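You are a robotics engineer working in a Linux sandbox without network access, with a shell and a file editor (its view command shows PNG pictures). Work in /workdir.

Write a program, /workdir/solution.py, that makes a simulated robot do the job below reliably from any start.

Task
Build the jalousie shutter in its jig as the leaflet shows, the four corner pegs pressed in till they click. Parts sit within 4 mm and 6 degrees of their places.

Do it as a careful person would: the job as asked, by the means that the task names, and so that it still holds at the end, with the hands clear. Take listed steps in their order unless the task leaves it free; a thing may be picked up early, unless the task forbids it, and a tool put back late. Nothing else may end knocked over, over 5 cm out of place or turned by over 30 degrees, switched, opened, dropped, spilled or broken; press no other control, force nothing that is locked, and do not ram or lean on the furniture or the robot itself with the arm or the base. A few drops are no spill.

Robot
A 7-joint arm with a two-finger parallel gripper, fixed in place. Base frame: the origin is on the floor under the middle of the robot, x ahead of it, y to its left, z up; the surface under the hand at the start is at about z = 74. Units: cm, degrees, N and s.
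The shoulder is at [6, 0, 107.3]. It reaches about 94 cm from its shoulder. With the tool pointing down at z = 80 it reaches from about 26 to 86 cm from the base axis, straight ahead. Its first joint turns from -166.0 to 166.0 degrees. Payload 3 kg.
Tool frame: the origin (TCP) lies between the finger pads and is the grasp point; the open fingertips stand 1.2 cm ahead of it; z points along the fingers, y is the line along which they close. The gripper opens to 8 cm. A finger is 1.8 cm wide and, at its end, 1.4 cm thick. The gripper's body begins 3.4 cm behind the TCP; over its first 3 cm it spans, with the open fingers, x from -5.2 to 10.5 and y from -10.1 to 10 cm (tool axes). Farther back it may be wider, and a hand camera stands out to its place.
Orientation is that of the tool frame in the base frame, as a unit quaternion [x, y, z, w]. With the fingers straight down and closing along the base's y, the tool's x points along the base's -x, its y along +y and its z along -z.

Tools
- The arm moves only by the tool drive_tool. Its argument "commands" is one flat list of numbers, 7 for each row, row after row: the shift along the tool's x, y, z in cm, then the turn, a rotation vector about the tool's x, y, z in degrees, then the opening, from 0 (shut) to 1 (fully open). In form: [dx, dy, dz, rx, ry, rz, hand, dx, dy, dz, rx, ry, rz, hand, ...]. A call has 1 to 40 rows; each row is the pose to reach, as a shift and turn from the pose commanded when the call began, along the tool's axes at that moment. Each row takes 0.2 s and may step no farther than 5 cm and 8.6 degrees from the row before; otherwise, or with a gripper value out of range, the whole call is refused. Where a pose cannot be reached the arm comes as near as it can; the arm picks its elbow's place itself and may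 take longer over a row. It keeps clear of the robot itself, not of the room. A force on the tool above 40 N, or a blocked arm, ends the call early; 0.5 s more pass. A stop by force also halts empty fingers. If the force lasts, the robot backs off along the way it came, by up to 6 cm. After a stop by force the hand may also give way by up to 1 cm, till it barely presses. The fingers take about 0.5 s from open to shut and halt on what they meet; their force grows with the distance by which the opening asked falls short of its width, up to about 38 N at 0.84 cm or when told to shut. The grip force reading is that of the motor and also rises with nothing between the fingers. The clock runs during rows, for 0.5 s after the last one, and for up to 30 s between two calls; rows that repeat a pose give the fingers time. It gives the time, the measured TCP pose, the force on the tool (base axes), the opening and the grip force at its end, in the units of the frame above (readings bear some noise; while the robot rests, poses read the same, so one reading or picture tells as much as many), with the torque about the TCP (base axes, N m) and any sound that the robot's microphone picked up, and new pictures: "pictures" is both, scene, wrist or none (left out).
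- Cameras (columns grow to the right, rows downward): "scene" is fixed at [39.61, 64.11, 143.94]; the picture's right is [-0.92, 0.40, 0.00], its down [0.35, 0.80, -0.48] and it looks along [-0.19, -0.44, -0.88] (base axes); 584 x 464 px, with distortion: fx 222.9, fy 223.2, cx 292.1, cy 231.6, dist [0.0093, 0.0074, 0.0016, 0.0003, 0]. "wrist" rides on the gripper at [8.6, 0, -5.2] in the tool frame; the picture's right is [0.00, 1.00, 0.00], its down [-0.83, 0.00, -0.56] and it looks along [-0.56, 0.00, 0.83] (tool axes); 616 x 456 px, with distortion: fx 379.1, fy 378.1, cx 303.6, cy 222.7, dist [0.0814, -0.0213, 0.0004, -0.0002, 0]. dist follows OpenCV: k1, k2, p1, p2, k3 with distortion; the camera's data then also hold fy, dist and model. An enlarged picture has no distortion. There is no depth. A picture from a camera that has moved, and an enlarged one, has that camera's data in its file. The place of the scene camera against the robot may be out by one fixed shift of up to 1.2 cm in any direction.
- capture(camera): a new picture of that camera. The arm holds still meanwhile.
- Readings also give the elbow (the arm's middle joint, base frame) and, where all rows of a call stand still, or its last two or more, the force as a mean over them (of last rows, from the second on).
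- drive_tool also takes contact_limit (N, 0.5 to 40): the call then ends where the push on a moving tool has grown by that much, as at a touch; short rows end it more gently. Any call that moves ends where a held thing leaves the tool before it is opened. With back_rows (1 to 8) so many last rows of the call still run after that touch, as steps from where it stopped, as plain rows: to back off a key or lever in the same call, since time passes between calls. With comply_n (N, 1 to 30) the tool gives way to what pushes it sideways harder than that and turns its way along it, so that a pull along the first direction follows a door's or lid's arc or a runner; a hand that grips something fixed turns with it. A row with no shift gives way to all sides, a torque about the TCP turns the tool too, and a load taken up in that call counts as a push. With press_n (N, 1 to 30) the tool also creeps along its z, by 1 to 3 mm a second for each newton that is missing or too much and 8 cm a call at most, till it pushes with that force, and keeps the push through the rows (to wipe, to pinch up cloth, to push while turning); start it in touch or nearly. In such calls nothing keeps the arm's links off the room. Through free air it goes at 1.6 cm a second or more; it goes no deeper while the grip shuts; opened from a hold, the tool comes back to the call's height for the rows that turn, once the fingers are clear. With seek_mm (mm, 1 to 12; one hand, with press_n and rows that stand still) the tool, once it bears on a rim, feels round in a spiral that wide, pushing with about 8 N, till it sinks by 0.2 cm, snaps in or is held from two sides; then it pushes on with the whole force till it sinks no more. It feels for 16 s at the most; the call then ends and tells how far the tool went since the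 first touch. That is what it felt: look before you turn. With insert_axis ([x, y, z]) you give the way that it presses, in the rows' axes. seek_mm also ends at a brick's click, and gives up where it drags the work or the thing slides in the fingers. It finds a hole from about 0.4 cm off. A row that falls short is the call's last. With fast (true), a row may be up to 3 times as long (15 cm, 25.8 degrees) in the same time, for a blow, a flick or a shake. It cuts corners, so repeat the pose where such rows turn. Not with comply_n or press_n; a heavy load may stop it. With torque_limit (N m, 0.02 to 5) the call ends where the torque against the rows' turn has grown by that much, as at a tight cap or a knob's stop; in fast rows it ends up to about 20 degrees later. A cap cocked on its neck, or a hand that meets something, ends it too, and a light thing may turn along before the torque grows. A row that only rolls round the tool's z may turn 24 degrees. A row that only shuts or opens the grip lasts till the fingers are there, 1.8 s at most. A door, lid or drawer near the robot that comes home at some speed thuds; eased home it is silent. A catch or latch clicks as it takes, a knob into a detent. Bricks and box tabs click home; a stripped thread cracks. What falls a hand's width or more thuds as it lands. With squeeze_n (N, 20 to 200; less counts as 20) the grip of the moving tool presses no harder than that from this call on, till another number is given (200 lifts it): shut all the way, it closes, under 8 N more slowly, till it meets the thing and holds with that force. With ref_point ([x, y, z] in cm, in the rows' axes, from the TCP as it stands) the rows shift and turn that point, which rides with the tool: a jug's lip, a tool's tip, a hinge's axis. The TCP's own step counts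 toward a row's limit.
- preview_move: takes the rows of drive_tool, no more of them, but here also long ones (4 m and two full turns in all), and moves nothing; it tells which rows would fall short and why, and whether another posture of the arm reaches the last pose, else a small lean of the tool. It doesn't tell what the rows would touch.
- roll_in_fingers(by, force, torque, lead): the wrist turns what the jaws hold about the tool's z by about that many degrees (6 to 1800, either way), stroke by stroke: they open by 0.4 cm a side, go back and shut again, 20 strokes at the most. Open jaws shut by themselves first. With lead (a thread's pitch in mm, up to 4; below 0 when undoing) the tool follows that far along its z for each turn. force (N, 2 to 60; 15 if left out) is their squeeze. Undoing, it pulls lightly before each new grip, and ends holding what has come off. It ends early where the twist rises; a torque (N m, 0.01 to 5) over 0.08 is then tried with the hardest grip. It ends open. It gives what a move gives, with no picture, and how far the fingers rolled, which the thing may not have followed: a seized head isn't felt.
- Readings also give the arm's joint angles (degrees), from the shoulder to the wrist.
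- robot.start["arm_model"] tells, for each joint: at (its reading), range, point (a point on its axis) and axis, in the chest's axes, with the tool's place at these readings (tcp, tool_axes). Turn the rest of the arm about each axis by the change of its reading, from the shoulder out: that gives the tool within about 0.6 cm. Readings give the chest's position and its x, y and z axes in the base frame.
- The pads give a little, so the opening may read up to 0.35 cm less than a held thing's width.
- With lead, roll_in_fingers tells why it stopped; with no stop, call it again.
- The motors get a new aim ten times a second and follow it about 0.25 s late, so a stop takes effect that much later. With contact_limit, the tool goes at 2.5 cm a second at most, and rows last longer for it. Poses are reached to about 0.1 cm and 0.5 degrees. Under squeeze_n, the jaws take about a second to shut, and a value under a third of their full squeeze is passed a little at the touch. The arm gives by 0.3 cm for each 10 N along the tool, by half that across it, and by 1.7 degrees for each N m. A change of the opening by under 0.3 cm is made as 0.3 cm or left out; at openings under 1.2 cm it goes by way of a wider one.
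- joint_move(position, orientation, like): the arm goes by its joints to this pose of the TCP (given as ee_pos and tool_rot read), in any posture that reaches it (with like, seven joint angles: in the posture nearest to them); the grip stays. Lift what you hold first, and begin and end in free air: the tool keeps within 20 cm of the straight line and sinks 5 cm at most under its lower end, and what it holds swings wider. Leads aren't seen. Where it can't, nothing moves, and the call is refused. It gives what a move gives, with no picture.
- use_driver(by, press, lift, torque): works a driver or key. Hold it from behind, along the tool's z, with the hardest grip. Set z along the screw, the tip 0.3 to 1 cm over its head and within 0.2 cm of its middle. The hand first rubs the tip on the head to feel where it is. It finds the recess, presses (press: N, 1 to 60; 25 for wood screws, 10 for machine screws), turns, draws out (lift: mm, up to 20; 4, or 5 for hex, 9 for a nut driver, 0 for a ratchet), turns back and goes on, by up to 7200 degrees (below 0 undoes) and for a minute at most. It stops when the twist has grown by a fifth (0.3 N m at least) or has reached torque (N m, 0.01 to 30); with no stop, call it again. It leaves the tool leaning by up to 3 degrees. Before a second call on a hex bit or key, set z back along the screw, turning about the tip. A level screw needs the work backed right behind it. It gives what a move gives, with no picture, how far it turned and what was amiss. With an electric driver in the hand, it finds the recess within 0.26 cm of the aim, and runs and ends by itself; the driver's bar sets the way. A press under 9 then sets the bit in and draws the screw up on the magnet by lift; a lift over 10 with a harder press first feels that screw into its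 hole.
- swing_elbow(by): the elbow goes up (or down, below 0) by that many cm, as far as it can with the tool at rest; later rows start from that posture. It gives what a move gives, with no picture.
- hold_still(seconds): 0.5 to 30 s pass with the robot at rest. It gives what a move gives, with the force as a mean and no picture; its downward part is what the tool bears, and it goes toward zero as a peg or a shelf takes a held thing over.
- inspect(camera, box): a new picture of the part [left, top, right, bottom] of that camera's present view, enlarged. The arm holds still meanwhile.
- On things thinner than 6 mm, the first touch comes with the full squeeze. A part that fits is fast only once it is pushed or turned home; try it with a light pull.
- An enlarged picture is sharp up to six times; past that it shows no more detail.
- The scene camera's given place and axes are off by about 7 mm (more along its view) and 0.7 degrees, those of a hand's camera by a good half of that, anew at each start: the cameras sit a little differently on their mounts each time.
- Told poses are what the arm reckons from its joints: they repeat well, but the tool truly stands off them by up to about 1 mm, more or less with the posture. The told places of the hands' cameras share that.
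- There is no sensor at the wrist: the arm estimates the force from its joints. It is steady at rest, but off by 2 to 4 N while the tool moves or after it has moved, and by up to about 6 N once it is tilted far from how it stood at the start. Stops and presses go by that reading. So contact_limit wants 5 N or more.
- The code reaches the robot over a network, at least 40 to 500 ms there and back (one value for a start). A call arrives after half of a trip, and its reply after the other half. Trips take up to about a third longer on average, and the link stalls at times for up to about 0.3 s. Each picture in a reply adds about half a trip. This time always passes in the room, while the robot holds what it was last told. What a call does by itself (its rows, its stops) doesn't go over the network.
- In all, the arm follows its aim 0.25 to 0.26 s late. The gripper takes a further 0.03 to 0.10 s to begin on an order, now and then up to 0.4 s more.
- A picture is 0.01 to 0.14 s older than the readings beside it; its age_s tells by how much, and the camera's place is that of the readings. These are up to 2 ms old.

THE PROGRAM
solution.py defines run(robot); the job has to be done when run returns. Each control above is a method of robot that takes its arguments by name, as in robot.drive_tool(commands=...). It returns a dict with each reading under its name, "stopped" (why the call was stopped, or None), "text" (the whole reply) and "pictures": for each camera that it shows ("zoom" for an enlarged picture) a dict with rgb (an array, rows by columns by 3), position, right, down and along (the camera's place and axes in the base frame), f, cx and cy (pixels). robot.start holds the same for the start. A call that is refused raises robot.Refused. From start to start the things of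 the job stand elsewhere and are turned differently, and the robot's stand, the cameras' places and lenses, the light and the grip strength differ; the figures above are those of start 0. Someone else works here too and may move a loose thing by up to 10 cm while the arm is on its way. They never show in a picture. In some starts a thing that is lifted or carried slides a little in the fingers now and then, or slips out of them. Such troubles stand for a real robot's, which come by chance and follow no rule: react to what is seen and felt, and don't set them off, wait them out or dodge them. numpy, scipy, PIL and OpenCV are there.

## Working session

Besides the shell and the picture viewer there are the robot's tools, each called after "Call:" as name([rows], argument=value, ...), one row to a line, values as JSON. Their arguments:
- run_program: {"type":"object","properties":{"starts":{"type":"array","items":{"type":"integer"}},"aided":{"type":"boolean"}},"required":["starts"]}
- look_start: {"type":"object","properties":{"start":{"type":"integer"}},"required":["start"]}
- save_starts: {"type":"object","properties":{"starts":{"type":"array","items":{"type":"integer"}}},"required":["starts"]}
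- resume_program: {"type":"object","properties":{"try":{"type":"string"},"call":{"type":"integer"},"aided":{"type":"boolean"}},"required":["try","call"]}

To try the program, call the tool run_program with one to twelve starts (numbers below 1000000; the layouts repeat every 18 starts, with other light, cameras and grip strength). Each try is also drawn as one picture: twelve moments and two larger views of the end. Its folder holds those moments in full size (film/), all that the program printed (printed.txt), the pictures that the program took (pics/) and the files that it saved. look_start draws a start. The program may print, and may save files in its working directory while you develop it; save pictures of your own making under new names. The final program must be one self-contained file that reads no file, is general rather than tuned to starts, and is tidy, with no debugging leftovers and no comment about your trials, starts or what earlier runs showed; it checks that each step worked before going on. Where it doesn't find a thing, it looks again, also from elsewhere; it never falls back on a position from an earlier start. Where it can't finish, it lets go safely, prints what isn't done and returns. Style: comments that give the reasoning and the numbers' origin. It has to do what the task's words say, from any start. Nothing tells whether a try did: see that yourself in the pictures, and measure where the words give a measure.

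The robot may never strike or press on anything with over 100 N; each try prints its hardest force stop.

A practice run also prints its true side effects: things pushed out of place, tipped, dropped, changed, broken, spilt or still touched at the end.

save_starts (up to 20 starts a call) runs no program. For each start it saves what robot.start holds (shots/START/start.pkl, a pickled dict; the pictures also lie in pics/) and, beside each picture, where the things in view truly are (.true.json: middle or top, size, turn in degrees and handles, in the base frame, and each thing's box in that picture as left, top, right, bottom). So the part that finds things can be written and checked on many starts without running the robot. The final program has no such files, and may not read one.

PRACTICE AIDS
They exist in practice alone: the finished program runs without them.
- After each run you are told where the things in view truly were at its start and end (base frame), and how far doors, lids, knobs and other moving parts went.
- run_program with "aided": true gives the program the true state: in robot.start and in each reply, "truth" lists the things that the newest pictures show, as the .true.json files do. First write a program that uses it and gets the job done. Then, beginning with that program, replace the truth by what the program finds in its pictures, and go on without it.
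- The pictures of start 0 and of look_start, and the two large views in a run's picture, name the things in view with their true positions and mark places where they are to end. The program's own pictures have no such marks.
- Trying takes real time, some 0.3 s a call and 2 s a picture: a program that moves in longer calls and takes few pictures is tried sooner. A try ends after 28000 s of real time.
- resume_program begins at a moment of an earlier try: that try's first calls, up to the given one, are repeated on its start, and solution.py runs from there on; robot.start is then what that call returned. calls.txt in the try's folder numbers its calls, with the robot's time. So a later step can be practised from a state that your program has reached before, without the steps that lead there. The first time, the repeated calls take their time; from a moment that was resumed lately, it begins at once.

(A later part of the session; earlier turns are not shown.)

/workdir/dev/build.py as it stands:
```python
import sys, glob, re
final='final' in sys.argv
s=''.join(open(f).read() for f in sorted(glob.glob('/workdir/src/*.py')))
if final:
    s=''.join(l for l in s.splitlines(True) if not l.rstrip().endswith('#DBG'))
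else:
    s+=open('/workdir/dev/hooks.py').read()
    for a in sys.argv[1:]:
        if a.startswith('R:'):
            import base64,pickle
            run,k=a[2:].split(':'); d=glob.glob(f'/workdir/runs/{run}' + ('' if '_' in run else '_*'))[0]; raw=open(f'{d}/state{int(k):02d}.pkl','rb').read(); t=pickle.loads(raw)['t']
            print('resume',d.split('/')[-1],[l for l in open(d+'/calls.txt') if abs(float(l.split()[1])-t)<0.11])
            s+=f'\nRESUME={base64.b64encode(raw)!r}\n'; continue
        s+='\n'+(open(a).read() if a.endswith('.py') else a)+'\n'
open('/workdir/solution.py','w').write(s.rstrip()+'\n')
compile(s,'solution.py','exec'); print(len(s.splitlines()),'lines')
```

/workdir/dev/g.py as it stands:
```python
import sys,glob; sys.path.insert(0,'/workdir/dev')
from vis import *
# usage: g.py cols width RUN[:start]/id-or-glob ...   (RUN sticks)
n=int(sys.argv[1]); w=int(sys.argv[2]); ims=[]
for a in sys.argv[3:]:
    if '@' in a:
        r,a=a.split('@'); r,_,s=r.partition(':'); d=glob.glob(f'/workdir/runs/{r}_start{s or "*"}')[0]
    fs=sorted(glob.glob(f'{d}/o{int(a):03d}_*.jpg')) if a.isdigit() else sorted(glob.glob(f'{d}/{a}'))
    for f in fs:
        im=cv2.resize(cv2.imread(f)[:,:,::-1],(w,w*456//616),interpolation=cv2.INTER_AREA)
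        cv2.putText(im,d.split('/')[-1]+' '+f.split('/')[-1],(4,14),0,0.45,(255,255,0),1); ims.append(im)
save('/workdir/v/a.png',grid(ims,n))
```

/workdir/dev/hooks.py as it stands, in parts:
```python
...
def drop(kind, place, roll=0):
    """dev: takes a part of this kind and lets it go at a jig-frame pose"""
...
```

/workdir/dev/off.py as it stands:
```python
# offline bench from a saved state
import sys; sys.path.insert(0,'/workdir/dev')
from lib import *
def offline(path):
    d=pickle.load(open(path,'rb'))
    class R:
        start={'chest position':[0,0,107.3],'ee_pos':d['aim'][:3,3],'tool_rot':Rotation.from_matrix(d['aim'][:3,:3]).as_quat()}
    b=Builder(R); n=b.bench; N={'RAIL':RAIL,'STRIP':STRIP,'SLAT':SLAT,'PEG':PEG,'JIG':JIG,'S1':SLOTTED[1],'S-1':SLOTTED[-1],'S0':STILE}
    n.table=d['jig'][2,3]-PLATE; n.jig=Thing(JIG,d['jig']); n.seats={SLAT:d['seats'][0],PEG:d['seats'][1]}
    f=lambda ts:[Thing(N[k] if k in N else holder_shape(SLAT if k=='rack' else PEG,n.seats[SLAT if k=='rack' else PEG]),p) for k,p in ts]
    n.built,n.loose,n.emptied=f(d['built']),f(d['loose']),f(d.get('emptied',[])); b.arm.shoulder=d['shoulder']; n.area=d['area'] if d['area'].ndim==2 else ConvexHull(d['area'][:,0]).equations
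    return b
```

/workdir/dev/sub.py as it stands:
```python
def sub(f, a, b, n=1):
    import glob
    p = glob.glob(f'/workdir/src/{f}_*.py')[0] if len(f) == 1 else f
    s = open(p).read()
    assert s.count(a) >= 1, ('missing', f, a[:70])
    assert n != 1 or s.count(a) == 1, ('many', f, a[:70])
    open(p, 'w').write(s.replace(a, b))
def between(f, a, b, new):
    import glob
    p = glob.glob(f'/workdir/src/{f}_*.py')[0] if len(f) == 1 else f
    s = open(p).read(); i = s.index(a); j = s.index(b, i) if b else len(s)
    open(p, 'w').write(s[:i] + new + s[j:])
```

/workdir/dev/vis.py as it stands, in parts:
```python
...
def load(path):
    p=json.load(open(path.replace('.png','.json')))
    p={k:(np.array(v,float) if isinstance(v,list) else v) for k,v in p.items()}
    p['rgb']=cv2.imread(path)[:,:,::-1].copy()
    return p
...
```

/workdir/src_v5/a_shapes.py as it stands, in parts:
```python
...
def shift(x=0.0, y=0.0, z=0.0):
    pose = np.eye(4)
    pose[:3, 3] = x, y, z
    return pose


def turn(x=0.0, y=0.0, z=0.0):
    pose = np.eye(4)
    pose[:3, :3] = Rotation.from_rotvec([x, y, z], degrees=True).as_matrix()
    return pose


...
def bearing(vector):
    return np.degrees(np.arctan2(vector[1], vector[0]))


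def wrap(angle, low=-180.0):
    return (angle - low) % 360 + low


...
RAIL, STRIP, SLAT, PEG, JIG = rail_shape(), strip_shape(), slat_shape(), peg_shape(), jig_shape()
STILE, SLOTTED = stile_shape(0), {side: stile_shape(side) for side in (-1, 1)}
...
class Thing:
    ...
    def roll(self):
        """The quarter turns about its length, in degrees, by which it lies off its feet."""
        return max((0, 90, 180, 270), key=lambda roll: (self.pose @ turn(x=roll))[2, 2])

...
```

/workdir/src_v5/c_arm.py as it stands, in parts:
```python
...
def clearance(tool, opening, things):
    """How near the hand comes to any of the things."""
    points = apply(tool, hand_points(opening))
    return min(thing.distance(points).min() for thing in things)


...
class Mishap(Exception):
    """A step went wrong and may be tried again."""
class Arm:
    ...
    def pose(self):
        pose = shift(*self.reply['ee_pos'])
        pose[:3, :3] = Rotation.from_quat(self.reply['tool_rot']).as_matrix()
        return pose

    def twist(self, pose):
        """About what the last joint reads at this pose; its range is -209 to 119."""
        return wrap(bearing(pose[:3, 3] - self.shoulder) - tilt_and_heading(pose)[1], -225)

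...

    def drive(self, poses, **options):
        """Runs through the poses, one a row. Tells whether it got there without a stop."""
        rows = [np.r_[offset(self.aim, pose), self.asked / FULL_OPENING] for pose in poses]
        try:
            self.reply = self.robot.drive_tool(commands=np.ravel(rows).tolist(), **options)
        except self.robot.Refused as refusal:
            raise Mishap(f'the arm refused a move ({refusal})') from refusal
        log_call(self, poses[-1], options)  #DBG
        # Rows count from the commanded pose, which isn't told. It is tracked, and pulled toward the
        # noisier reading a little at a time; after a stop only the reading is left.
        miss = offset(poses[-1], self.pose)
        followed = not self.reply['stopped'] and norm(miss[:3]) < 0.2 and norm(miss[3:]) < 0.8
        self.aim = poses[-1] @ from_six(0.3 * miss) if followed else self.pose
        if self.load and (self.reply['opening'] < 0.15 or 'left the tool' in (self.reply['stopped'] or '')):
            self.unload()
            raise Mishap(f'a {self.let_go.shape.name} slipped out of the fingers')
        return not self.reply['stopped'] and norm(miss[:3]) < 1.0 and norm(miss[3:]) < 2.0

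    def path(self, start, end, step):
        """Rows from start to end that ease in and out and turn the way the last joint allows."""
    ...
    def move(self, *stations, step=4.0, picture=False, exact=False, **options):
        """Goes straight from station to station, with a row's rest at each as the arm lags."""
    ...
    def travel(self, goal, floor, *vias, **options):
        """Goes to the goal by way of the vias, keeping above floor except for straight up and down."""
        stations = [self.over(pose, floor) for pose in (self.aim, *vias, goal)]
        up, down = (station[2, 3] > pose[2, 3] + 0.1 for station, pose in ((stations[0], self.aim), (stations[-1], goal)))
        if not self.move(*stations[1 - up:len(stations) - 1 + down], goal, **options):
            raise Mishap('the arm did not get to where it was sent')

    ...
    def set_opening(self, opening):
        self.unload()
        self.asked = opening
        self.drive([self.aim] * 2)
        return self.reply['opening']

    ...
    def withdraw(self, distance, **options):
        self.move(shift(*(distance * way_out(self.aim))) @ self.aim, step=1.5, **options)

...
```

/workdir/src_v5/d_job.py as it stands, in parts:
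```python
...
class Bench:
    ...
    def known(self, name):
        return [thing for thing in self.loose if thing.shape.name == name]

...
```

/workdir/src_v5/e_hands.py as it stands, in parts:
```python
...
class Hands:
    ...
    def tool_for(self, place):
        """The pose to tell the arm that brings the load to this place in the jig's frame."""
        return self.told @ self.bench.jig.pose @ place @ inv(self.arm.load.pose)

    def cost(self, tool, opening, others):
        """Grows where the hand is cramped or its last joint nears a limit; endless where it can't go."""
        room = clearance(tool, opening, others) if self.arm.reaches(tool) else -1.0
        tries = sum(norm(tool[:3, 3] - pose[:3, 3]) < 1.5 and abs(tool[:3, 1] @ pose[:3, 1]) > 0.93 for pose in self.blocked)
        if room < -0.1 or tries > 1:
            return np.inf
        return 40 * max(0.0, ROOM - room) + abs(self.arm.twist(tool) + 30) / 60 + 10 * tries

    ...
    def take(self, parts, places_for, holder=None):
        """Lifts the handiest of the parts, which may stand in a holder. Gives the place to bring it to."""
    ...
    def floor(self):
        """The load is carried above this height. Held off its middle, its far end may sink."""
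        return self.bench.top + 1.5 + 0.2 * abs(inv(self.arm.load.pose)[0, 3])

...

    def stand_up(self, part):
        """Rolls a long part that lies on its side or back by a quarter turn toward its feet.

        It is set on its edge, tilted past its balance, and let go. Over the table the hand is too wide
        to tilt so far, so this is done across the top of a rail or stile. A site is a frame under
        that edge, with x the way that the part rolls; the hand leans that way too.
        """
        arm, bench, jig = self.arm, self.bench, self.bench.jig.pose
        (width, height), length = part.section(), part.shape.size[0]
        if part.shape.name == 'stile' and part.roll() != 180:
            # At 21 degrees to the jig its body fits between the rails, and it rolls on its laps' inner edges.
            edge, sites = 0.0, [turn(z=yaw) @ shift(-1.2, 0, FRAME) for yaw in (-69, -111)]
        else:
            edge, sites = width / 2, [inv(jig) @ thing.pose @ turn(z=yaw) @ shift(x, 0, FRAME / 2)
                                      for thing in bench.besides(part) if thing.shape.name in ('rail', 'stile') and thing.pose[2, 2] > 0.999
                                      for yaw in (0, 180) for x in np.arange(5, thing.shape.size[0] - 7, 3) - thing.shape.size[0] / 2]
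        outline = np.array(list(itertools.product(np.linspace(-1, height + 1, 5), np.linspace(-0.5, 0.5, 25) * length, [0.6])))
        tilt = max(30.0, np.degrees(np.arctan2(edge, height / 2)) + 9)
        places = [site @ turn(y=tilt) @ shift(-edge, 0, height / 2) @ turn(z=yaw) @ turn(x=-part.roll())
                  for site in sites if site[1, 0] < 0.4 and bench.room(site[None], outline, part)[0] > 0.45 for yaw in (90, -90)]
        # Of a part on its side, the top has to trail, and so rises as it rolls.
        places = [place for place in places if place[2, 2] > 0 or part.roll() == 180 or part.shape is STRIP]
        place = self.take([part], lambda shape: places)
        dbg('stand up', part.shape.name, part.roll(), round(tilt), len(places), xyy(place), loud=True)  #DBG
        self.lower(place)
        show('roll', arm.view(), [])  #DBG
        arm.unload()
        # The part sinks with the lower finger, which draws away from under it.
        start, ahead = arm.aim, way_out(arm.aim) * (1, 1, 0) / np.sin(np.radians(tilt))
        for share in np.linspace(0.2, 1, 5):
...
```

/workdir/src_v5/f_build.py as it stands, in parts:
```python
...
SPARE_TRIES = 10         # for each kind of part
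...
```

```bash
cd /workdir && grep -n -B3 "MISHAP t \(52\|143\)" runs/039_start7/log.txt | cut -c1-420; grep -n "swing" runs/03[89]_start7/log.txt | cut -c1-220; grep -n -B1 "swing" runs/03[89]_start7/log.txt | grep -v swing| cut -c1-220
```

```text
10-tight [ 0.07  0.    0.11  0.02 -0.18 -0.01] 0.98
11-  [ o002_held ]
12-  t=52.1 [37.99 46.81 90.64] miss [ 2.51  3.69  0.55 -6.03 -5.78 19.62] F [0.3, -0.8, -2.2] op 3.35 28.4 j [136  53 -70 129 164  16 -60] {}  ["out of reach, approached as far as the arm can: row 26 (row 26: the arm would meet the robot's body; short by 1.2 cm and 6.0 degrees)"]
13:MISHAP t 52.1 pic 2 at [   3.79   -8.14   15.49 -158.07]
--
73-  [ o016_held ]
74-  t=142.7 [38.94 49.08 90.79] miss [ 0.04 -0.08 -0.03  0.19 -0.53 -0.08] F [3.1, 2.1, -2.3] op 3.35 29.4 j [103  23 -47 136 163  46 -75] {}  
75-  t=143.5 [38.81 49.32 90.93] miss [ 3.13 -6.16  3.09 -4.23 -0.89  9.08] F [2.9, 0.5, -1.3] op 3.35 28.9 j [101  22 -45 136 164  46 -75] {}  ['out of reach, approached as far as the arm can: row 1 (row 1: joint 5 at its end (1 is at the shoulder); short by 0.6 cm and 2.0 degrees)']
76:MISHAP t 143.5 pic 16 at [   2.6    -5.78   15.78 -156.67]
runs/039_start7/log.txt:25:  t=77.8 [ 47.73  21.81 110.17] miss [ 0.06 -0.    0.03 -0.32  0.19 -0.02] F [-0.8, -0.3, 0.5] op 7.96 0.1 j [ 38   1  -7 111  -6  93 -14] {'swing': 1}  
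runs/039_start7/log.txt:88:  t=170.3 [ 59.81  23.58 110.13] miss [ 0.03  0.03 -0.03  0.09  0.18  0.11] F [0.8, 0.0, 1.3] op 7.96 0.0 j [  4  25  29  81 -17 102 -12] {'swing': 1}  
runs/039_start7/log.txt:141:  t=232.5 [ 39.2   53.41 110.25] miss [-0.01  0.02  0.02 -0.27  0.1  -0.13] F [0.1, -0.2, 0.6] op 7.98 0.1 j [ 60  33  -5  64   7 108  10] {'swing': 1}  
runs/039_start7/log.txt:196:  t=288.8 [35.78 57.05 98.69] miss [ 0.06  0.01  0.09 -0.03  0.39 -0.01] F [1.4, 1.3, -0.4] op 7.8 0.1 j [ 55  22   6 100   8  60  72] {'swing': 1}  
runs/039_start7/log.txt-24-  t=73.9 [ 47.72  21.77 110.17] miss [ 0.01  0.02 -0.03 -0.01  0.23  0.03] F [-0.3, -1.7, -0.2] op 7.96 0.0 j [ 104   63 -105  107   39  109  -58] {'pictures': 'wrist'}  
--
runs/039_start7/log.txt-87-  t=166.1 [ 59.8   23.61 110.17] miss [-0.04  0.01 -0.05  0.13  0.17  0.06] F [-0.7, -0.3, 0.6] op 7.96 0.1 j [ 78  56 -87  79  38 110 -50] {'pictures': 'wrist'}  
--
runs/039_start7/log.txt-140-  t=229.8 [ 39.21  53.43 110.24] miss [-0.04 -0.01 -0.    0.11  0.12 -0.32] F [1.2, -1.2, 1.6] op 7.98 0.1 j [ 22  47  62  62 -28 112  31] {'pictures': 'wrist'}  
--
runs/039_start7/log.txt-195-  t=286.8 [35.74 57.06 98.64] miss [ 0.03 -0.03  0.04 -0.1  -0.05 -0.1 ] F [0.9, -0.1, 1.0] op 7.8 0.1 j [ 91  27 -36  99  28  64  60] {'pictures': 'wrist'}  
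```

```bash
cd /workdir && grep -n "reaches\|twist" src/*.py | cut -c1-190; grep " j \[" runs/038_start7/log.txt | sed -E 's/miss.* j / j /' | cut -c1-90 | head -20
```

```text
src/c_arm.py:66:    def twist(self, pose):
src/c_arm.py:70:    def reaches(self, pose):
src/c_arm.py:75:        return 28 < stretch < 69.5 and -190 < self.twist(pose) < 106
src/c_arm.py:97:        first, last = (np.r_[tilt_and_heading(pose)[0], bearing(pose[:3, 3] - self.shoulder) - self.twist(pose)]
src/c_arm.py:156:            like = [bearing(self.aim[:3, 3] - self.shoulder), angles[1], 0, angles[3], 0, angles[5], self.twist(self.aim)]
src/d_job.py:69:            if self.arm.reaches(pose):
src/e_hands.py:67:        room = clearance(tool, opening, others) if self.arm.reaches(tool) else -1.0
src/e_hands.py:71:        return 40 * max(0.0, ROOM - room) + abs(self.arm.twist(tool) + 30) / 60 + 10 * tries
src/f_build.py:142:            return min(0.25, *(clearance(tool, 2.0, bench.obstacles()) for tool in tools)) - (not arm.reaches(tools[0]))
  t=371.1 [43.4  26.65 82.21]  j [ 54  15 -16 145  13  21  70] {'pictures': 'wrist'}  
  t=372.8 [43.42 26.53 81.67]  j [ 54  16 -16 145  12  20  71] {}  
  t=376.6 [43.47 26.6  76.24]  j [ 48  25  -9 142  19  13  65] {'contact_limit': 6.0}  
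  t=377.7 [43.47 26.59 76.22]  j [ 48  25  -9 142  19  13  65] {}  
  t=380.1 [43.4  26.5  83.94]  j [ 54  12 -18 146  10  23  72] {'pictures': 'wrist'}  
  t=388.1 [41.26 55.34 84.61]  j [ 71  33 -16 116 -49  12  -8] {'pictures': 'wrist'}  
  t=390.0 [41.19 55.29 83.63]  j [ 71  34 -16 115 -50  11  -7] {'contact_limit': 10}  
  t=392.8 [41.29 55.36 80.64]  j [ 73  39 -18 113 -52   8  -3] {'contact_limit': 6.0} stop
  t=393.7 [41.29 55.36 80.63]  j [ 73  39 -19 113 -52   8  -3] {'contact_limit': 6.0}  
  t=394.8 [41.11 55.25 80.43]  j [ 73  39 -18 113 -52   8  -3] {}  
  t=395.9 [40.91 55.16 80.59]  j [ 74  38 -19 114 -53   8  -2] {}  
  t=397.0 [40.76 55.14 80.58]  j [ 74  38 -20 114 -53   8  -2] {}  
  t=398.1 [40.48 54.98 80.58]  j [ 74  38 -20 115 -53   7  -1] {}  
  t=399.2 [40.31 54.98 80.57]  j [ 75  38 -20 115 -53   7  -1] {}  
  t=401.1 [38.07 53.94 84.89]  j [ 76  29 -19 121 -53  11  -2] {}  
  t=405.7 [ 40.48  54.4  110.25]  j [ 56  38  -1  55   6 111  11] {'pictures': 'wrist'}  
  t=407.7 [ 41.25  55.06 104.26]  j [ 56  40  -1  61   5 103  11] {'pictures': 'wrist'}  
  t=411.2 [35.79 57.07 98.59]  j [ 68  23  -9 100  15  61  67] {'pictures': 'wrist'}  
  t=416.4 [43.15 49.59 98.67]  j [ 56  21  -1 102  -8  64 -45] {'pictures': 'wrist'}  
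  t=422.7 [41.21 55.41 82.66]  j [ 53  37   5 103  -5  39 -53] {'pictures': 'wrist'}  
```

```bash
cd /workdir && cat > /tmp/e.py <<'E'
import sys; sys.path.insert(0,'/workdir/dev')
from sub import *
between('c','    def reaches(self, pose):','    def drive(self','''    def strain(self, pose):
        """Grows as the wrist nears its limits at this pose, with the elbow on top; endless out of reach."""
        # By the arm's model the last joint lies 20.7 behind the TCP and 8.8 beside the wrist's centre, which is
        # easily held from 28 to 69.5 from the shoulder. The elbow is 32.7 from the one and 39.3 from the other.
        flange = pose[:3, 3] - 20.7 * pose[:3, 2] - self.shoulder
        out, up = norm(flange[:2]) - 8.8, flange[2]
        stretch = np.hypot(out, up)
        if not (28 < stretch < 69.5 and -190 < self.twist(pose) < 106):
            return np.inf
        pitch = np.degrees(np.arctan2(out, up) + np.arccos((stretch ** 2 + 39.3 ** 2 - 32.7 ** 2) / (2 * 39.3 * stretch))) + 12
        hand = (turn(y=-pitch) @ turn(z=-bearing(flange)) @ pose)[:3, :3]        # against the forearm, which is z
        fifth, sixth = bearing(hand[:, 2]), np.degrees(np.arccos(hand[2, 2]))
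        seventh = wrap(bearing(-hand[2] * (1, -1, 0)), self.twist(pose) - 180)
        # A straight wrist flips over at the least sideways move.
        return abs(seventh + 30) / 60 + max(0, abs(seventh + 42) - 148, abs(fifth) - 90, 3 * (10 - sixth)) / 6

    def reaches(self, pose):
        return self.strain(pose) < 8

''')
sub('e','''        room = clearance(tool, opening, others) if self.arm.reaches(tool) else -1.0
''','''        strain = self.arm.strain(tool)
        room = clearance(tool, opening, others) if strain < np.inf else -1.0
''')
sub('e','abs(self.arm.twist(tool) + 30) / 60 + 10 * tries','strain + 10 * tries')
sub('e','Grows where the hand is cramped or its last joint nears a limit','Grows where the hand is cramped or the wrist strained')
sub('e','for yaw in (-69, -111)]','for yaw in (69, 111, -69, -111)]')
sub('e','if site[1, 0] < 0.4 and bench.room','if site[1, 3] + 20 * site[1, 0] < 20 and bench.room')
E
python3 /tmp/e.py; cat > /tmp/k.py <<'E'
import sys; sys.path.insert(0,'/workdir/dev')
from off import *
import re
b=offline('runs/036_start7/state00.pkl'); a=b.arm
M=pickle.load(open(glob.glob('/workdir/shots/*/start.pkl')[0],'rb'))['arm_model']
def fk(q):
    T=shift(*M['tcp']); T[:3,:3]=np.array(M['tool_axes']).T
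    for k in range(6,-1,-1):
        T=shift(*M['point'][k])@turn(*(np.array(M['axis'][k])*(q[k]-M['at'][k])))@shift(*-np.array(M['point'][k]))@T
    return shift(z=107.3)@T
src=open('src/c_arm.py').read()
import textwrap
f=textwrap.dedent(src[src.index('    def strain'):src.index('    def reaches')]).replace('return abs(seventh','return fifth,sixth,seventh,abs(seventh')
exec(f); r=np.random.default_rng(0)
for _ in range(14):
    q=[r.uniform(0,80),r.uniform(10,50),0,r.uniform(90,140),r.uniform(-100,100),r.uniform(5,90),r.uniform(-170,80)]
    print(np.round(q),np.round(strain(a,fk(q)),1),round(a.twist(fk(q))))
E
python3 /tmp/k.py
```

```text
[ 51.  21.   0.  92. -97.  74.  58.] [-97.2  76.7  63.6   2.8] 4
[  49.   39.    0.  117.   87.   74. -169.] [  88.    74.6 -182.3    2.5] -82
[ 69.  11.   0. 126. -65.  78. -35.] [-65.6  75.4 -25.4   0.1] -90
[ 24.  27.   0.  91. -75.  62.  -8.] [-76.1  63.7  -2.3   0.5] -59
[ 49.  25.   0. 140.  96.  63.  -7.] [ 98.5  66.1 -25.9   1.5] 98
[ 55.  26.   0.  97.  44.  50. -92.] [ 44.7  51.  -96.    1.1] -60
[ 39.  46.   0. 137. -28.  54. -90.] [-29.   44.  -83.3   0.9] -131
[ 48.  24.   0. 110.  78.  24. -14.] [ 84.5  28.9 -27.6   0. ] 54
[   7.   43.    0.  129.  -52.   80. -155.] inf 132
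[  27.   16.    0.  113.   59.   25. -157.] [  61.6   28.9 -164.4    2.2] -107
[32. 18.  0. 95. 16. 30. -2.] [15.8 36.1 -2.4  0.5] 10
[ 16.  48.   0. 108. -79.  58.  62.] [-81.   58.1  74.    1.7] -17
[ 35.  48.   0. 115. -15.  58.  79.] [-15.1  51.6  81.2   1.9] 61
[ 76.  28.   0. 128.  -1.  50.  26.] [-0.5 45.  26.5  0.9] 26
```

```bash
cd /workdir && cat > dev/d4.py <<'E'
STOP=2; SPARE_TRIES=5
BEFORE={0:[drop(RAIL, shift(0,-3,11)@turn(z=90)@turn(x=70))],1:[drop(RAIL, shift(2,-3,11)@turn(z=100)@turn(x=-70))]}
E
python3 dev/build.py R:023_start7:0 dev/d4.py
```

```text
resume 023_start7 ['9 27.8 s swing_elbow\n']
1885 lines
```

Call:
resume_program(try="023_start7", call=9)

```text
start 7: the program ran to its end; ended at 216 s after 68 calls; force stops 0; side effects: none; picture: runs/040_start7/film.png
truly, at the start (base frame, cm): short blue rail middle [48.9, 22.9, 75.9], turned 43.0 degrees; slotted blue stile middle [24.6, 69.3, 75.9], turned 40.0 degrees; dark blue cover strip middle [14.3, 79.1, 74.5], turned 45.0 degrees; short blue rail middle [60.9, 24.8, 75.9], turned 50.0 degrees; slotted blue stile middle [15.7, 73.1, 75.9], turned 47.0 degrees; dark blue cover strip middle [8.5, 82.0, 74.5], turned 47.0 degrees; white slat middle [64.8, 44.6, 76.7], turned -58.0 degrees; white slat middle [66.0, 42.6, 76.7], turned -58.0 degrees; white slat middle [67.3, 40.5, 76.7], turned -58.0 degrees; white slat middle [68.6, 38.5, 76.7], turned -58.0 degrees; white slat middle [69.9, 36.5, 76.7], turned -58.0 degrees; white slat middle [71.1, 34.4, 76.7], turned -58.0 degrees; white slat middle [72.4, 32.4, 76.7], turned -58.0 degrees; white slat middle [73.7, 30.4, 76.7], turned -58.0 degrees; white slat middle [75.0, 28.3, 76.7], turned -58.0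 degrees; corner peg middle [21.3, 49.3, 77.3], turned -33.0 degrees
truly, at the end (base frame, cm): short blue rail middle [30.2, 66.0, 76.8], turned -45.0 degrees; slotted blue stile middle [24.6, 69.3, 75.9], turned 40.0 degrees; dark blue cover strip middle [14.3, 79.1, 74.5], turned 45.0 degrees; short blue rail middle [51.8, 44.3, 76.8], turned -45.0 degrees; slotted blue stile middle [15.7, 73.1, 75.9], turned 47.0 degrees; dark blue cover strip middle [8.5, 82.0, 74.5], turned 47.0 degrees; white slat middle [64.8, 44.6, 76.7], turned -58.0 degrees; white slat middle [66.0, 42.6, 76.7], turned -58.0 degrees; white slat middle [67.3, 40.5, 76.7], turned -58.0 degrees; white slat middle [68.6, 38.5, 76.7], turned -58.0 degrees; white slat middle [69.9, 36.5, 76.7], turned -58.0 degrees; white slat middle [71.1, 34.4, 76.7], turned -58.0 degrees; white slat middle [72.4, 32.4, 76.7], turned -58.0 degrees; corner peg middle [21.3, 49.3, 77.3], turned -33.0 degrees; corner peg middle [24.6, 47.1, 77.3], turned -33.0 degrees; corner peg middle [28.0, 44.9, 77.3], turned -33.0 degrees
Looking again, as it was dropped on purpose.
MISHAP t 51.0 pic 2 at [  3.81  -5.43  12.42 -90.  ]
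hunt rail 0.95 [ -4.15  -2.15   1.65  61.18 -80.58 -80.76]
stand up rail 270 57 19 [-30.31 -16.77   5.34   1.61]
Looking again, as the rail had fallen over and had to be turned.
MISHAP t 100.8 pic 17 at [-26.86 -13.66   6.51  -5.12]
hunt rail 0.93 [-30.34 -15.84   4.75   0.06  -0.38 176.48]
Looking again, as it was dropped on purpose.
MISHAP t 180.5 pic 33 at [ -1.3   -6.13  12.49 -79.92]
```

```bash
cd /workdir && cat > dev/d4.py <<'E'
STOP=3; SPARE_TRIES=6
def drop_more(kind, base):
    def go(b):
        part=max(b.bench.known(kind.name),key=lambda p:p.roll())
        ps=[p for p in (base@turn(z=y)@turn(x=-part.roll()) for y in (0,180)) if p[2,2]<0]
        if not part.roll(): return
        place=b.hands.take([part],lambda s:ps)
        b.arm.travel(b.hands.tool_for(place), b.hands.floor())
        b.arm.set_opening(7.5); b.arm.withdraw(3)
        raise Mishap('it was dropped on purpose')
    return go
BEFORE={0:[drop(RAIL, shift(0,-3,11)@turn(z=90)@turn(x=70)),drop_more(RAIL, shift(3,-3,11)@turn(z=90)@turn(x=65))],
 2:[drop(STILE, shift(0,-1,10)@turn(z=50)@turn(x=70)),drop_more(STILE, shift(0,-1,10)@turn(z=50)@turn(x=68))]}
E
python3 dev/build.py R:023_start9:0 dev/d4.py
```

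```text
resume 023_start9 ['12 32.4 s drive_tool\n']
1896 lines
```

Call:
resume_program(try="023_start9", call=12)

```text
start 9: the program ran to its end; ended at 251 s after 68 calls; force stops 0; side effects: none; picture: runs/041_start9/film.png
truly, at the start (base frame, cm): short blue rail middle [43.3, 26.2, 75.9], turned 59.0 degrees; slotted blue stile middle [23.1, 70.9, 75.9], turned 47.0 degrees; dark blue cover strip middle [11.7, 76.9, 74.5], turned 46.0 degrees; short blue rail middle [62.1, 22.3, 75.9], turned 35.0 degrees; slotted blue stile middle [15.5, 72.4, 75.9], turned 48.0 degrees; dark blue cover strip middle [7.1, 81.2, 74.5], turned 39.0 degrees; white slat middle [62.7, 46.5, 76.7], turned -32.0 degrees; white slat middle [64.7, 45.3, 76.7], turned -32.0 degrees; white slat middle [66.8, 44.0, 76.7], turned -32.0 degrees; white slat middle [68.8, 42.7, 76.7], turned -32.0 degrees; white slat middle [70.9, 41.5, 76.7], turned -32.0 degrees; white slat middle [72.9, 40.2, 76.7], turned -32.0 degrees; white slat middle [74.9, 39.0, 76.7], turned -32.0 degrees; white slat middle [77.0, 37.7, 76.7], turned -32.0 degrees; white slat middle [79.0, 36.4, 76.7], turned -32.0 degrees; corner peg middle [24.4, 44.4, 77.3], turned -20.0 degrees
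truly, at the end (base frame, cm): short blue rail middle [51.8, 44.2, 76.8], turned -45.0 degrees; slotted blue stile middle [34.9, 49.0, 76.8], turned -45.0 degrees; dark blue cover strip middle [11.7, 76.9, 74.5], turned 46.0 degrees; short blue rail middle [30.1, 66.0, 76.8], turned -45.0 degrees; slotted blue stile middle [15.5, 72.4, 75.9], turned 48.0 degrees; dark blue cover strip middle [7.1, 81.2, 74.5], turned 39.0 degrees; white slat middle [62.7, 46.5, 76.7], turned -32.0 degrees; white slat middle [64.7, 45.3, 76.7], turned -32.0 degrees; white slat middle [66.8, 44.0, 76.7], turned -32.0 degrees; white slat middle [68.8, 42.7, 76.7], turned -32.0 degrees; white slat middle [70.9, 41.5, 76.7], turned -32.0 degrees; white slat middle [72.9, 40.2, 76.7], turned -32.0 degrees; white slat middle [74.9, 39.0, 76.7], turned -32.0 degrees; white slat middle [77.0, 37.7, 76.7], turned -32.0 degrees; white slat middle [79.0, 36.4, 76.7], turned -32.0 degrees; corner peg middle [24.4, 44.4, 77.3], turned -20.0 degrees
Looking again, as it was dropped on purpose.
MISHAP t 56.3 pic 2 at [  3.77  -5.64  12.56 -89.94]
Looking again, as the rail is no longer where it was.
MISHAP t 65.0 pic 4 at [  -3.9    -5.14    6.99 -118.46]
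plan stile 7.5 grasp [0.  0.  1.1] lean (array([ 0., -0.,  0.]), np.float64(-0.0)) [np.float64(2.8), 0.5]
Looking again, as it was dropped on purpose.
MISHAP t 163.0 pic 25 at [   2.92   -3.41   11.35 -129.71]
hunt stile 0.91 [ 2.55 -3.48  2.17 88.75 38.18 42.35]
plan stile 7.8 grasp [ 0.   0.6 -0. ] lean (array([-90.,  -0.,   0.]), np.float64(7.016709298534879e-15)) [np.float64(3.8), 0.5]
Looking again, as it was dropped on purpose.
MISHAP t 205.9 pic 32 at [   2.55   -3.17   11.32 -129.89]
slid [-0.   -0.04  0.88  0.02 -0.18  0.23] 0.04 1.0
```

```bash
cd /workdir && python3 - <<'E'
import textwrap
s=open('src/e_hands.py').read(); f=textwrap.dedent(s[s.index('    def stand_up'):]).replace('def stand_up','def wrong_way').replace('place[2, 2] > 0 or','place[2, 2] < 0 or').replace("part.shape.name == 'stile' and","False and")
open('dev/d4.py','w').write(f+'''
STOP=3; SPARE_TRIES=6
def back(kind):
    def go(b):
        part=max(b.bench.known(kind.name),key=lambda p:p.roll())
        if not part.roll(): return
        wrong_way(b.hands,part)
        raise Mishap('it was rolled back on purpose')
    return go
BEFORE={2:[back(STILE)]}
''')
E
python3 dev/build.py R:035_start7:8 dev/d4.py
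```

```text
resume 035_start7 ['138 365.9 s swing_elbow\n']
1927 lines
```

Call:
resume_program(try="035_start7", call=138)

```text
start 7: the program ran to its end; ended at 457 s after 34 calls; force stops 0; side effects: none; picture: runs/042_start7/film.png
truly, at the start (base frame, cm): short blue rail middle [48.9, 22.9, 75.9], turned 43.0 degrees; slotted blue stile middle [24.6, 69.3, 75.9], turned 40.0 degrees; dark blue cover strip middle [14.3, 79.1, 74.5], turned 45.0 degrees; short blue rail middle [60.9, 24.8, 75.9], turned 50.0 degrees; slotted blue stile middle [15.7, 73.1, 75.9], turned 47.0 degrees; dark blue cover strip middle [8.5, 82.0, 74.5], turned 47.0 degrees; white slat middle [64.8, 44.6, 76.7], turned -58.0 degrees; white slat middle [66.0, 42.6, 76.7], turned -58.0 degrees; white slat middle [67.3, 40.5, 76.7], turned -58.0 degrees; white slat middle [68.6, 38.5, 76.7], turned -58.0 degrees; white slat middle [69.9, 36.5, 76.7], turned -58.0 degrees; white slat middle [71.1, 34.4, 76.7], turned -58.0 degrees; white slat middle [72.4, 32.4, 76.7], turned -58.0 degrees; white slat middle [73.7, 30.4, 76.7], turned -58.0 degrees; white slat middle [75.0, 28.3, 76.7], turned -58.0 degrees; corner peg middle [21.3, 49.3, 77.3], turned -33.0 degrees
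truly, at the end (base frame, cm): short blue rail middle [30.1, 66.0, 76.8], turned -45.0 degrees; slotted blue stile middle [71.6, 32.2, 80.5], turned 166.0 degrees; dark blue cover strip middle [14.3, 79.1, 74.5], turned 45.0 degrees; short blue rail middle [51.8, 44.3, 76.8], turned 135.0 degrees; slotted blue stile middle [47.0, 61.3, 76.8], turned -45.0 degrees; dark blue cover strip middle [8.5, 82.0, 74.5], turned 47.0 degrees; white slat middle [64.8, 44.6, 76.7], turned -58.0 degrees; white slat middle [66.0, 42.6, 76.7], turned -58.0 degrees; white slat middle [67.3, 40.7, 76.7], turned -58.0 degrees; white slat middle [68.6, 38.5, 76.7], turned -58.0 degrees; white slat middle [69.9, 36.5, 76.7], turned -58.0 degrees; white slat middle [71.1, 34.5, 76.7], turned -58.0 degrees; white slat middle [72.4, 32.4, 76.7], turned -58.0 degrees; white slat middle [73.7, 30.3, 76.7], turned -58.0 degrees; white slat middle [75.0, 28.3, 76.7], turned -58.0 degrees; corner peg middle [21.3, 49.3, 77.3], turned -33.0 degrees
plan stile 25.4 grasp [5.   0.71 0.  ] lean (array([-89.12,  12.53,   0.  ]), np.float64(172.0)) [np.float64(3.8), 0.5]
stand up stile 270 63 12 [15.28  4.56  6.13  0.01]
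Looking again, as it was rolled back on purpose.
MISHAP t 411.3 pic 10 at [20.34 -1.46  8.46  7.38]
Looking again, as the arm did not get to where it was sent.
MISHAP t 415.6 pic 10 at [15.96  5.18 32.42 76.28]
down False [ 0.02 -0.33  2.95 -0.17 -3.46  0.4 ] [1.7, -1.8, -0.6] [0.48, 0.18, -0.09]
down False [ 0.05  0.05  0.    0.12  0.11 -0.1 ] [4.4, -2.8, 2.9] [0.05, 0.17, 0.03]
```

```bash
cd /workdir && sed -n 1,42p runs/042_start7/log.txt | cut -c1-330; python3 dev/g.py 3 560 '042@o00[4-9]*.jpg' '042@o01[0-2]*.jpg'
```

```text
=== step 2 stile 365.9 state 0
plan stile 25.4 grasp [5.   0.71 0.  ] lean (array([-89.12,  12.53,   0.  ]), np.float64(172.0)) [np.float64(3.8), 0.5]
  t=381.0 [47.   23.12 82.36] miss [ 0.02  0.03  0.01 -0.05  0.23  0.03] F [-1.4, 0.5, 0.6] op 4.77 0.0 j [  50   17  -20  140   30   29 -132] {'pictures': 'wrist'}  
track stile [ 0.01 -0.04  0.04  0.   -0.   -0.  ] 1.0
  [ o001_close ]
  t=382.7 [46.96 23.09 81.7 ] miss [ 0.03  0.01 -0.01 -0.1   0.12 -0.07] F [1.9, 1.6, 0.2] op 4.77 0.0 j [  49   18  -19  140   31   28 -132] {}  
  t=386.4 [47.04 23.05 76.32] miss [-0.05 -0.01  0.02 -0.1   0.12 -0.07] F [1.9, 1.9, -0.5] op 4.77 0.0 j [  46   27  -14  137   40   23 -140] {'contact_limit': 6.0}  
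  t=387.6 [47.03 23.04 76.32] miss [-0.03 -0.02  0.01 -0.07  0.09 -0.05] F [1.8, 1.7, -0.5] op 3.78 29.1 j [  46   27  -14  137   40   23 -140] {}  
  t=390.1 [46.89 23.05 85.02] miss [ 0.08 -0.02 -0.05  0.01 -0.09 -0.04] F [1.4, -0.5, -2.1] op 3.8 29.3 j [  51   12  -21  141   25   31 -127] {'pictures': 'wrist'}  
tight [-0.06  0.01 -0.    0.    0.    0.14] 1.0
  [ o002_held ]
stand up stile 270 63 12 [15.28  4.56  6.13  0.01]
  t=397.5 [58.19 43.75 90.1 ] miss [ 0.07  0.04  0.02 -0.23 -0.07  0.06] F [1.7, 0.3, -2.9] op 3.78 29.1 j [ 108   74  -74  121  155   57 -185] {'pictures': 'wrist'}  
tight [-0.06 -0.01  0.01  0.    0.06  0.2 ] 1.0
  [ o003_held ]
register [-0.08  0.07 -0.06  0.01  0.06  0.13]
  [ o004_hover ]
  t=401.3 [58.29 43.73 84.51] miss [ 0.01  0.01  0.02  0.08  0.3  -0.06] F [1.9, 0.6, -0.9] op 3.78 29.0 j [ 105   78  -69  118  161   58 -188] {'contact_limit': 10}  
  t=403.8 [58.33 43.67 81.43] miss [-0.05  0.11  0.09 -0.02  0.35 -0.26] F [2.4, 1.4, 1.6] op 3.78 28.6 j [ 103   78  -66  116  164   57 -192] {'contact_limit': 6.0}  
  [ o005_roll ]
  t=404.9 [58.13 43.55 81.26] miss [ 0.04 -0.13 -0.02  0.4  -0.1   0.45] F [2.4, 1.2, -0.9] op 4.62 0.9 j [ 103   78  -66  116  164   57 -192] {}  
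  [ o006_roll ]
  t=406.1 [57.99 43.41 81.39] miss [ 0.05 -0.02  0.04  0.1   0.04  0.04] F [3.2, 0.7, 0.3] op 5.41 0.1 j [ 103   77  -65  117  163   57 -193] {}  
  [ o007_roll ]
  t=407.2 [57.9  43.27 81.4 ] miss [0.01 0.01 0.02 0.1  0.04 0.04] F [2.9, 0.6, 0.4] op 6.21 0.0 j [ 103   76  -65  117  163   57 -194] {}  
  [ o008_roll ]
  t=408.3 [57.69 43.19 81.37] miss [ 0.1  -0.02 -0.   -0.43  0.1   0.05] F [2.9, 0.6, -0.9] op 7.01 0.0 j [ 103   76  -64  118  164   58 -194] {}  
  [ o009_roll ]
  t=409.4 [57.6  42.98 81.39] miss [ 0.01 -0.01  0.03  0.1   0.04  0.04] F [3.0, 0.1, -0.8] op 7.81 0.0 j [ 103   76  -65  118  163   58 -194] {}  
  [ o010_roll ]
  t=411.3 [54.43 39.87 83.61] miss [ 0.02 -0.07 -0.   -0.01 -0.08  0.09] F [1.9, 0.2, -1.1] op 7.81 0.1 j [ 109   71  -67  128  162   61 -196] {}  
MISHAP t 411.3 pic 10 at [20.34 -1.46  8.46  7.38]
  t=415.6 [ 56.02  47.65 107.57] miss [  1.98  -1.08  -1.8   -1.75  -4.8  -11.92] F [1.7, -0.2, -1.1] op 7.81 0.1 j [ 104   99 -114  107  114   94 -209] {'pictures': 'wrist'}  ['out of reach, approached as far as the arm can: row 19 (row 19: joint 2, 7 at its end (1 is at the shoulder); short by 1.0 cm and 5.0 degrees)']
MISHAP t 415.6 pic 10 at [15.96  5.18 32.42 76.28]
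=== step 2 stile 415.6 state 1
plan stile 2.7 grasp [0.  0.  1.1] lean (array([ 0.,  0., -0.]), np.float64(180.0)) [np.float64(2.8), 0.5]
  t=421.3 [15.83 73.45 82.19] miss [-0.23  0.06 -0.01  0.11  0.05 -0.34] F [-0.6, 0.2, -1.0] op 3.81 0.0 j [ 124   84  -76   71   80   79 -172] {'pictures': 'wrist'}  
track stile [-0.   -0.09 -0.01  0.   -0.   -0.11] 1.0
  [ o011_close ]
  t=423.0 [15.68 73.14 81.59] miss [ 0.1   0.04  0.   -0.04  0.11  0.12] F [-0.2, -0.7, 0.4] op 3.81 0.1 j [ 124   83  -74   72   78   77 -173] {}  
  t=426.1 [15.8  73.15 77.19] miss [ 0.01 -0.04 -0.01 -0.04  0.11  0.12] F [0.6, -1.1, 0.4] op 3.81 0.0 j [ 122   84  -68   70   76   72 -172] {'contact_limit': 6.0}  
  t=427.3 [15.78 73.15 77.18] miss [ 0.02 -0.01 -0.01 -0.03  0.07  0.09] F [-0.3, -1.2, 0.7] op 2.79 29.0 j [ 122   84  -68   70   76   72 -172] {}  
```

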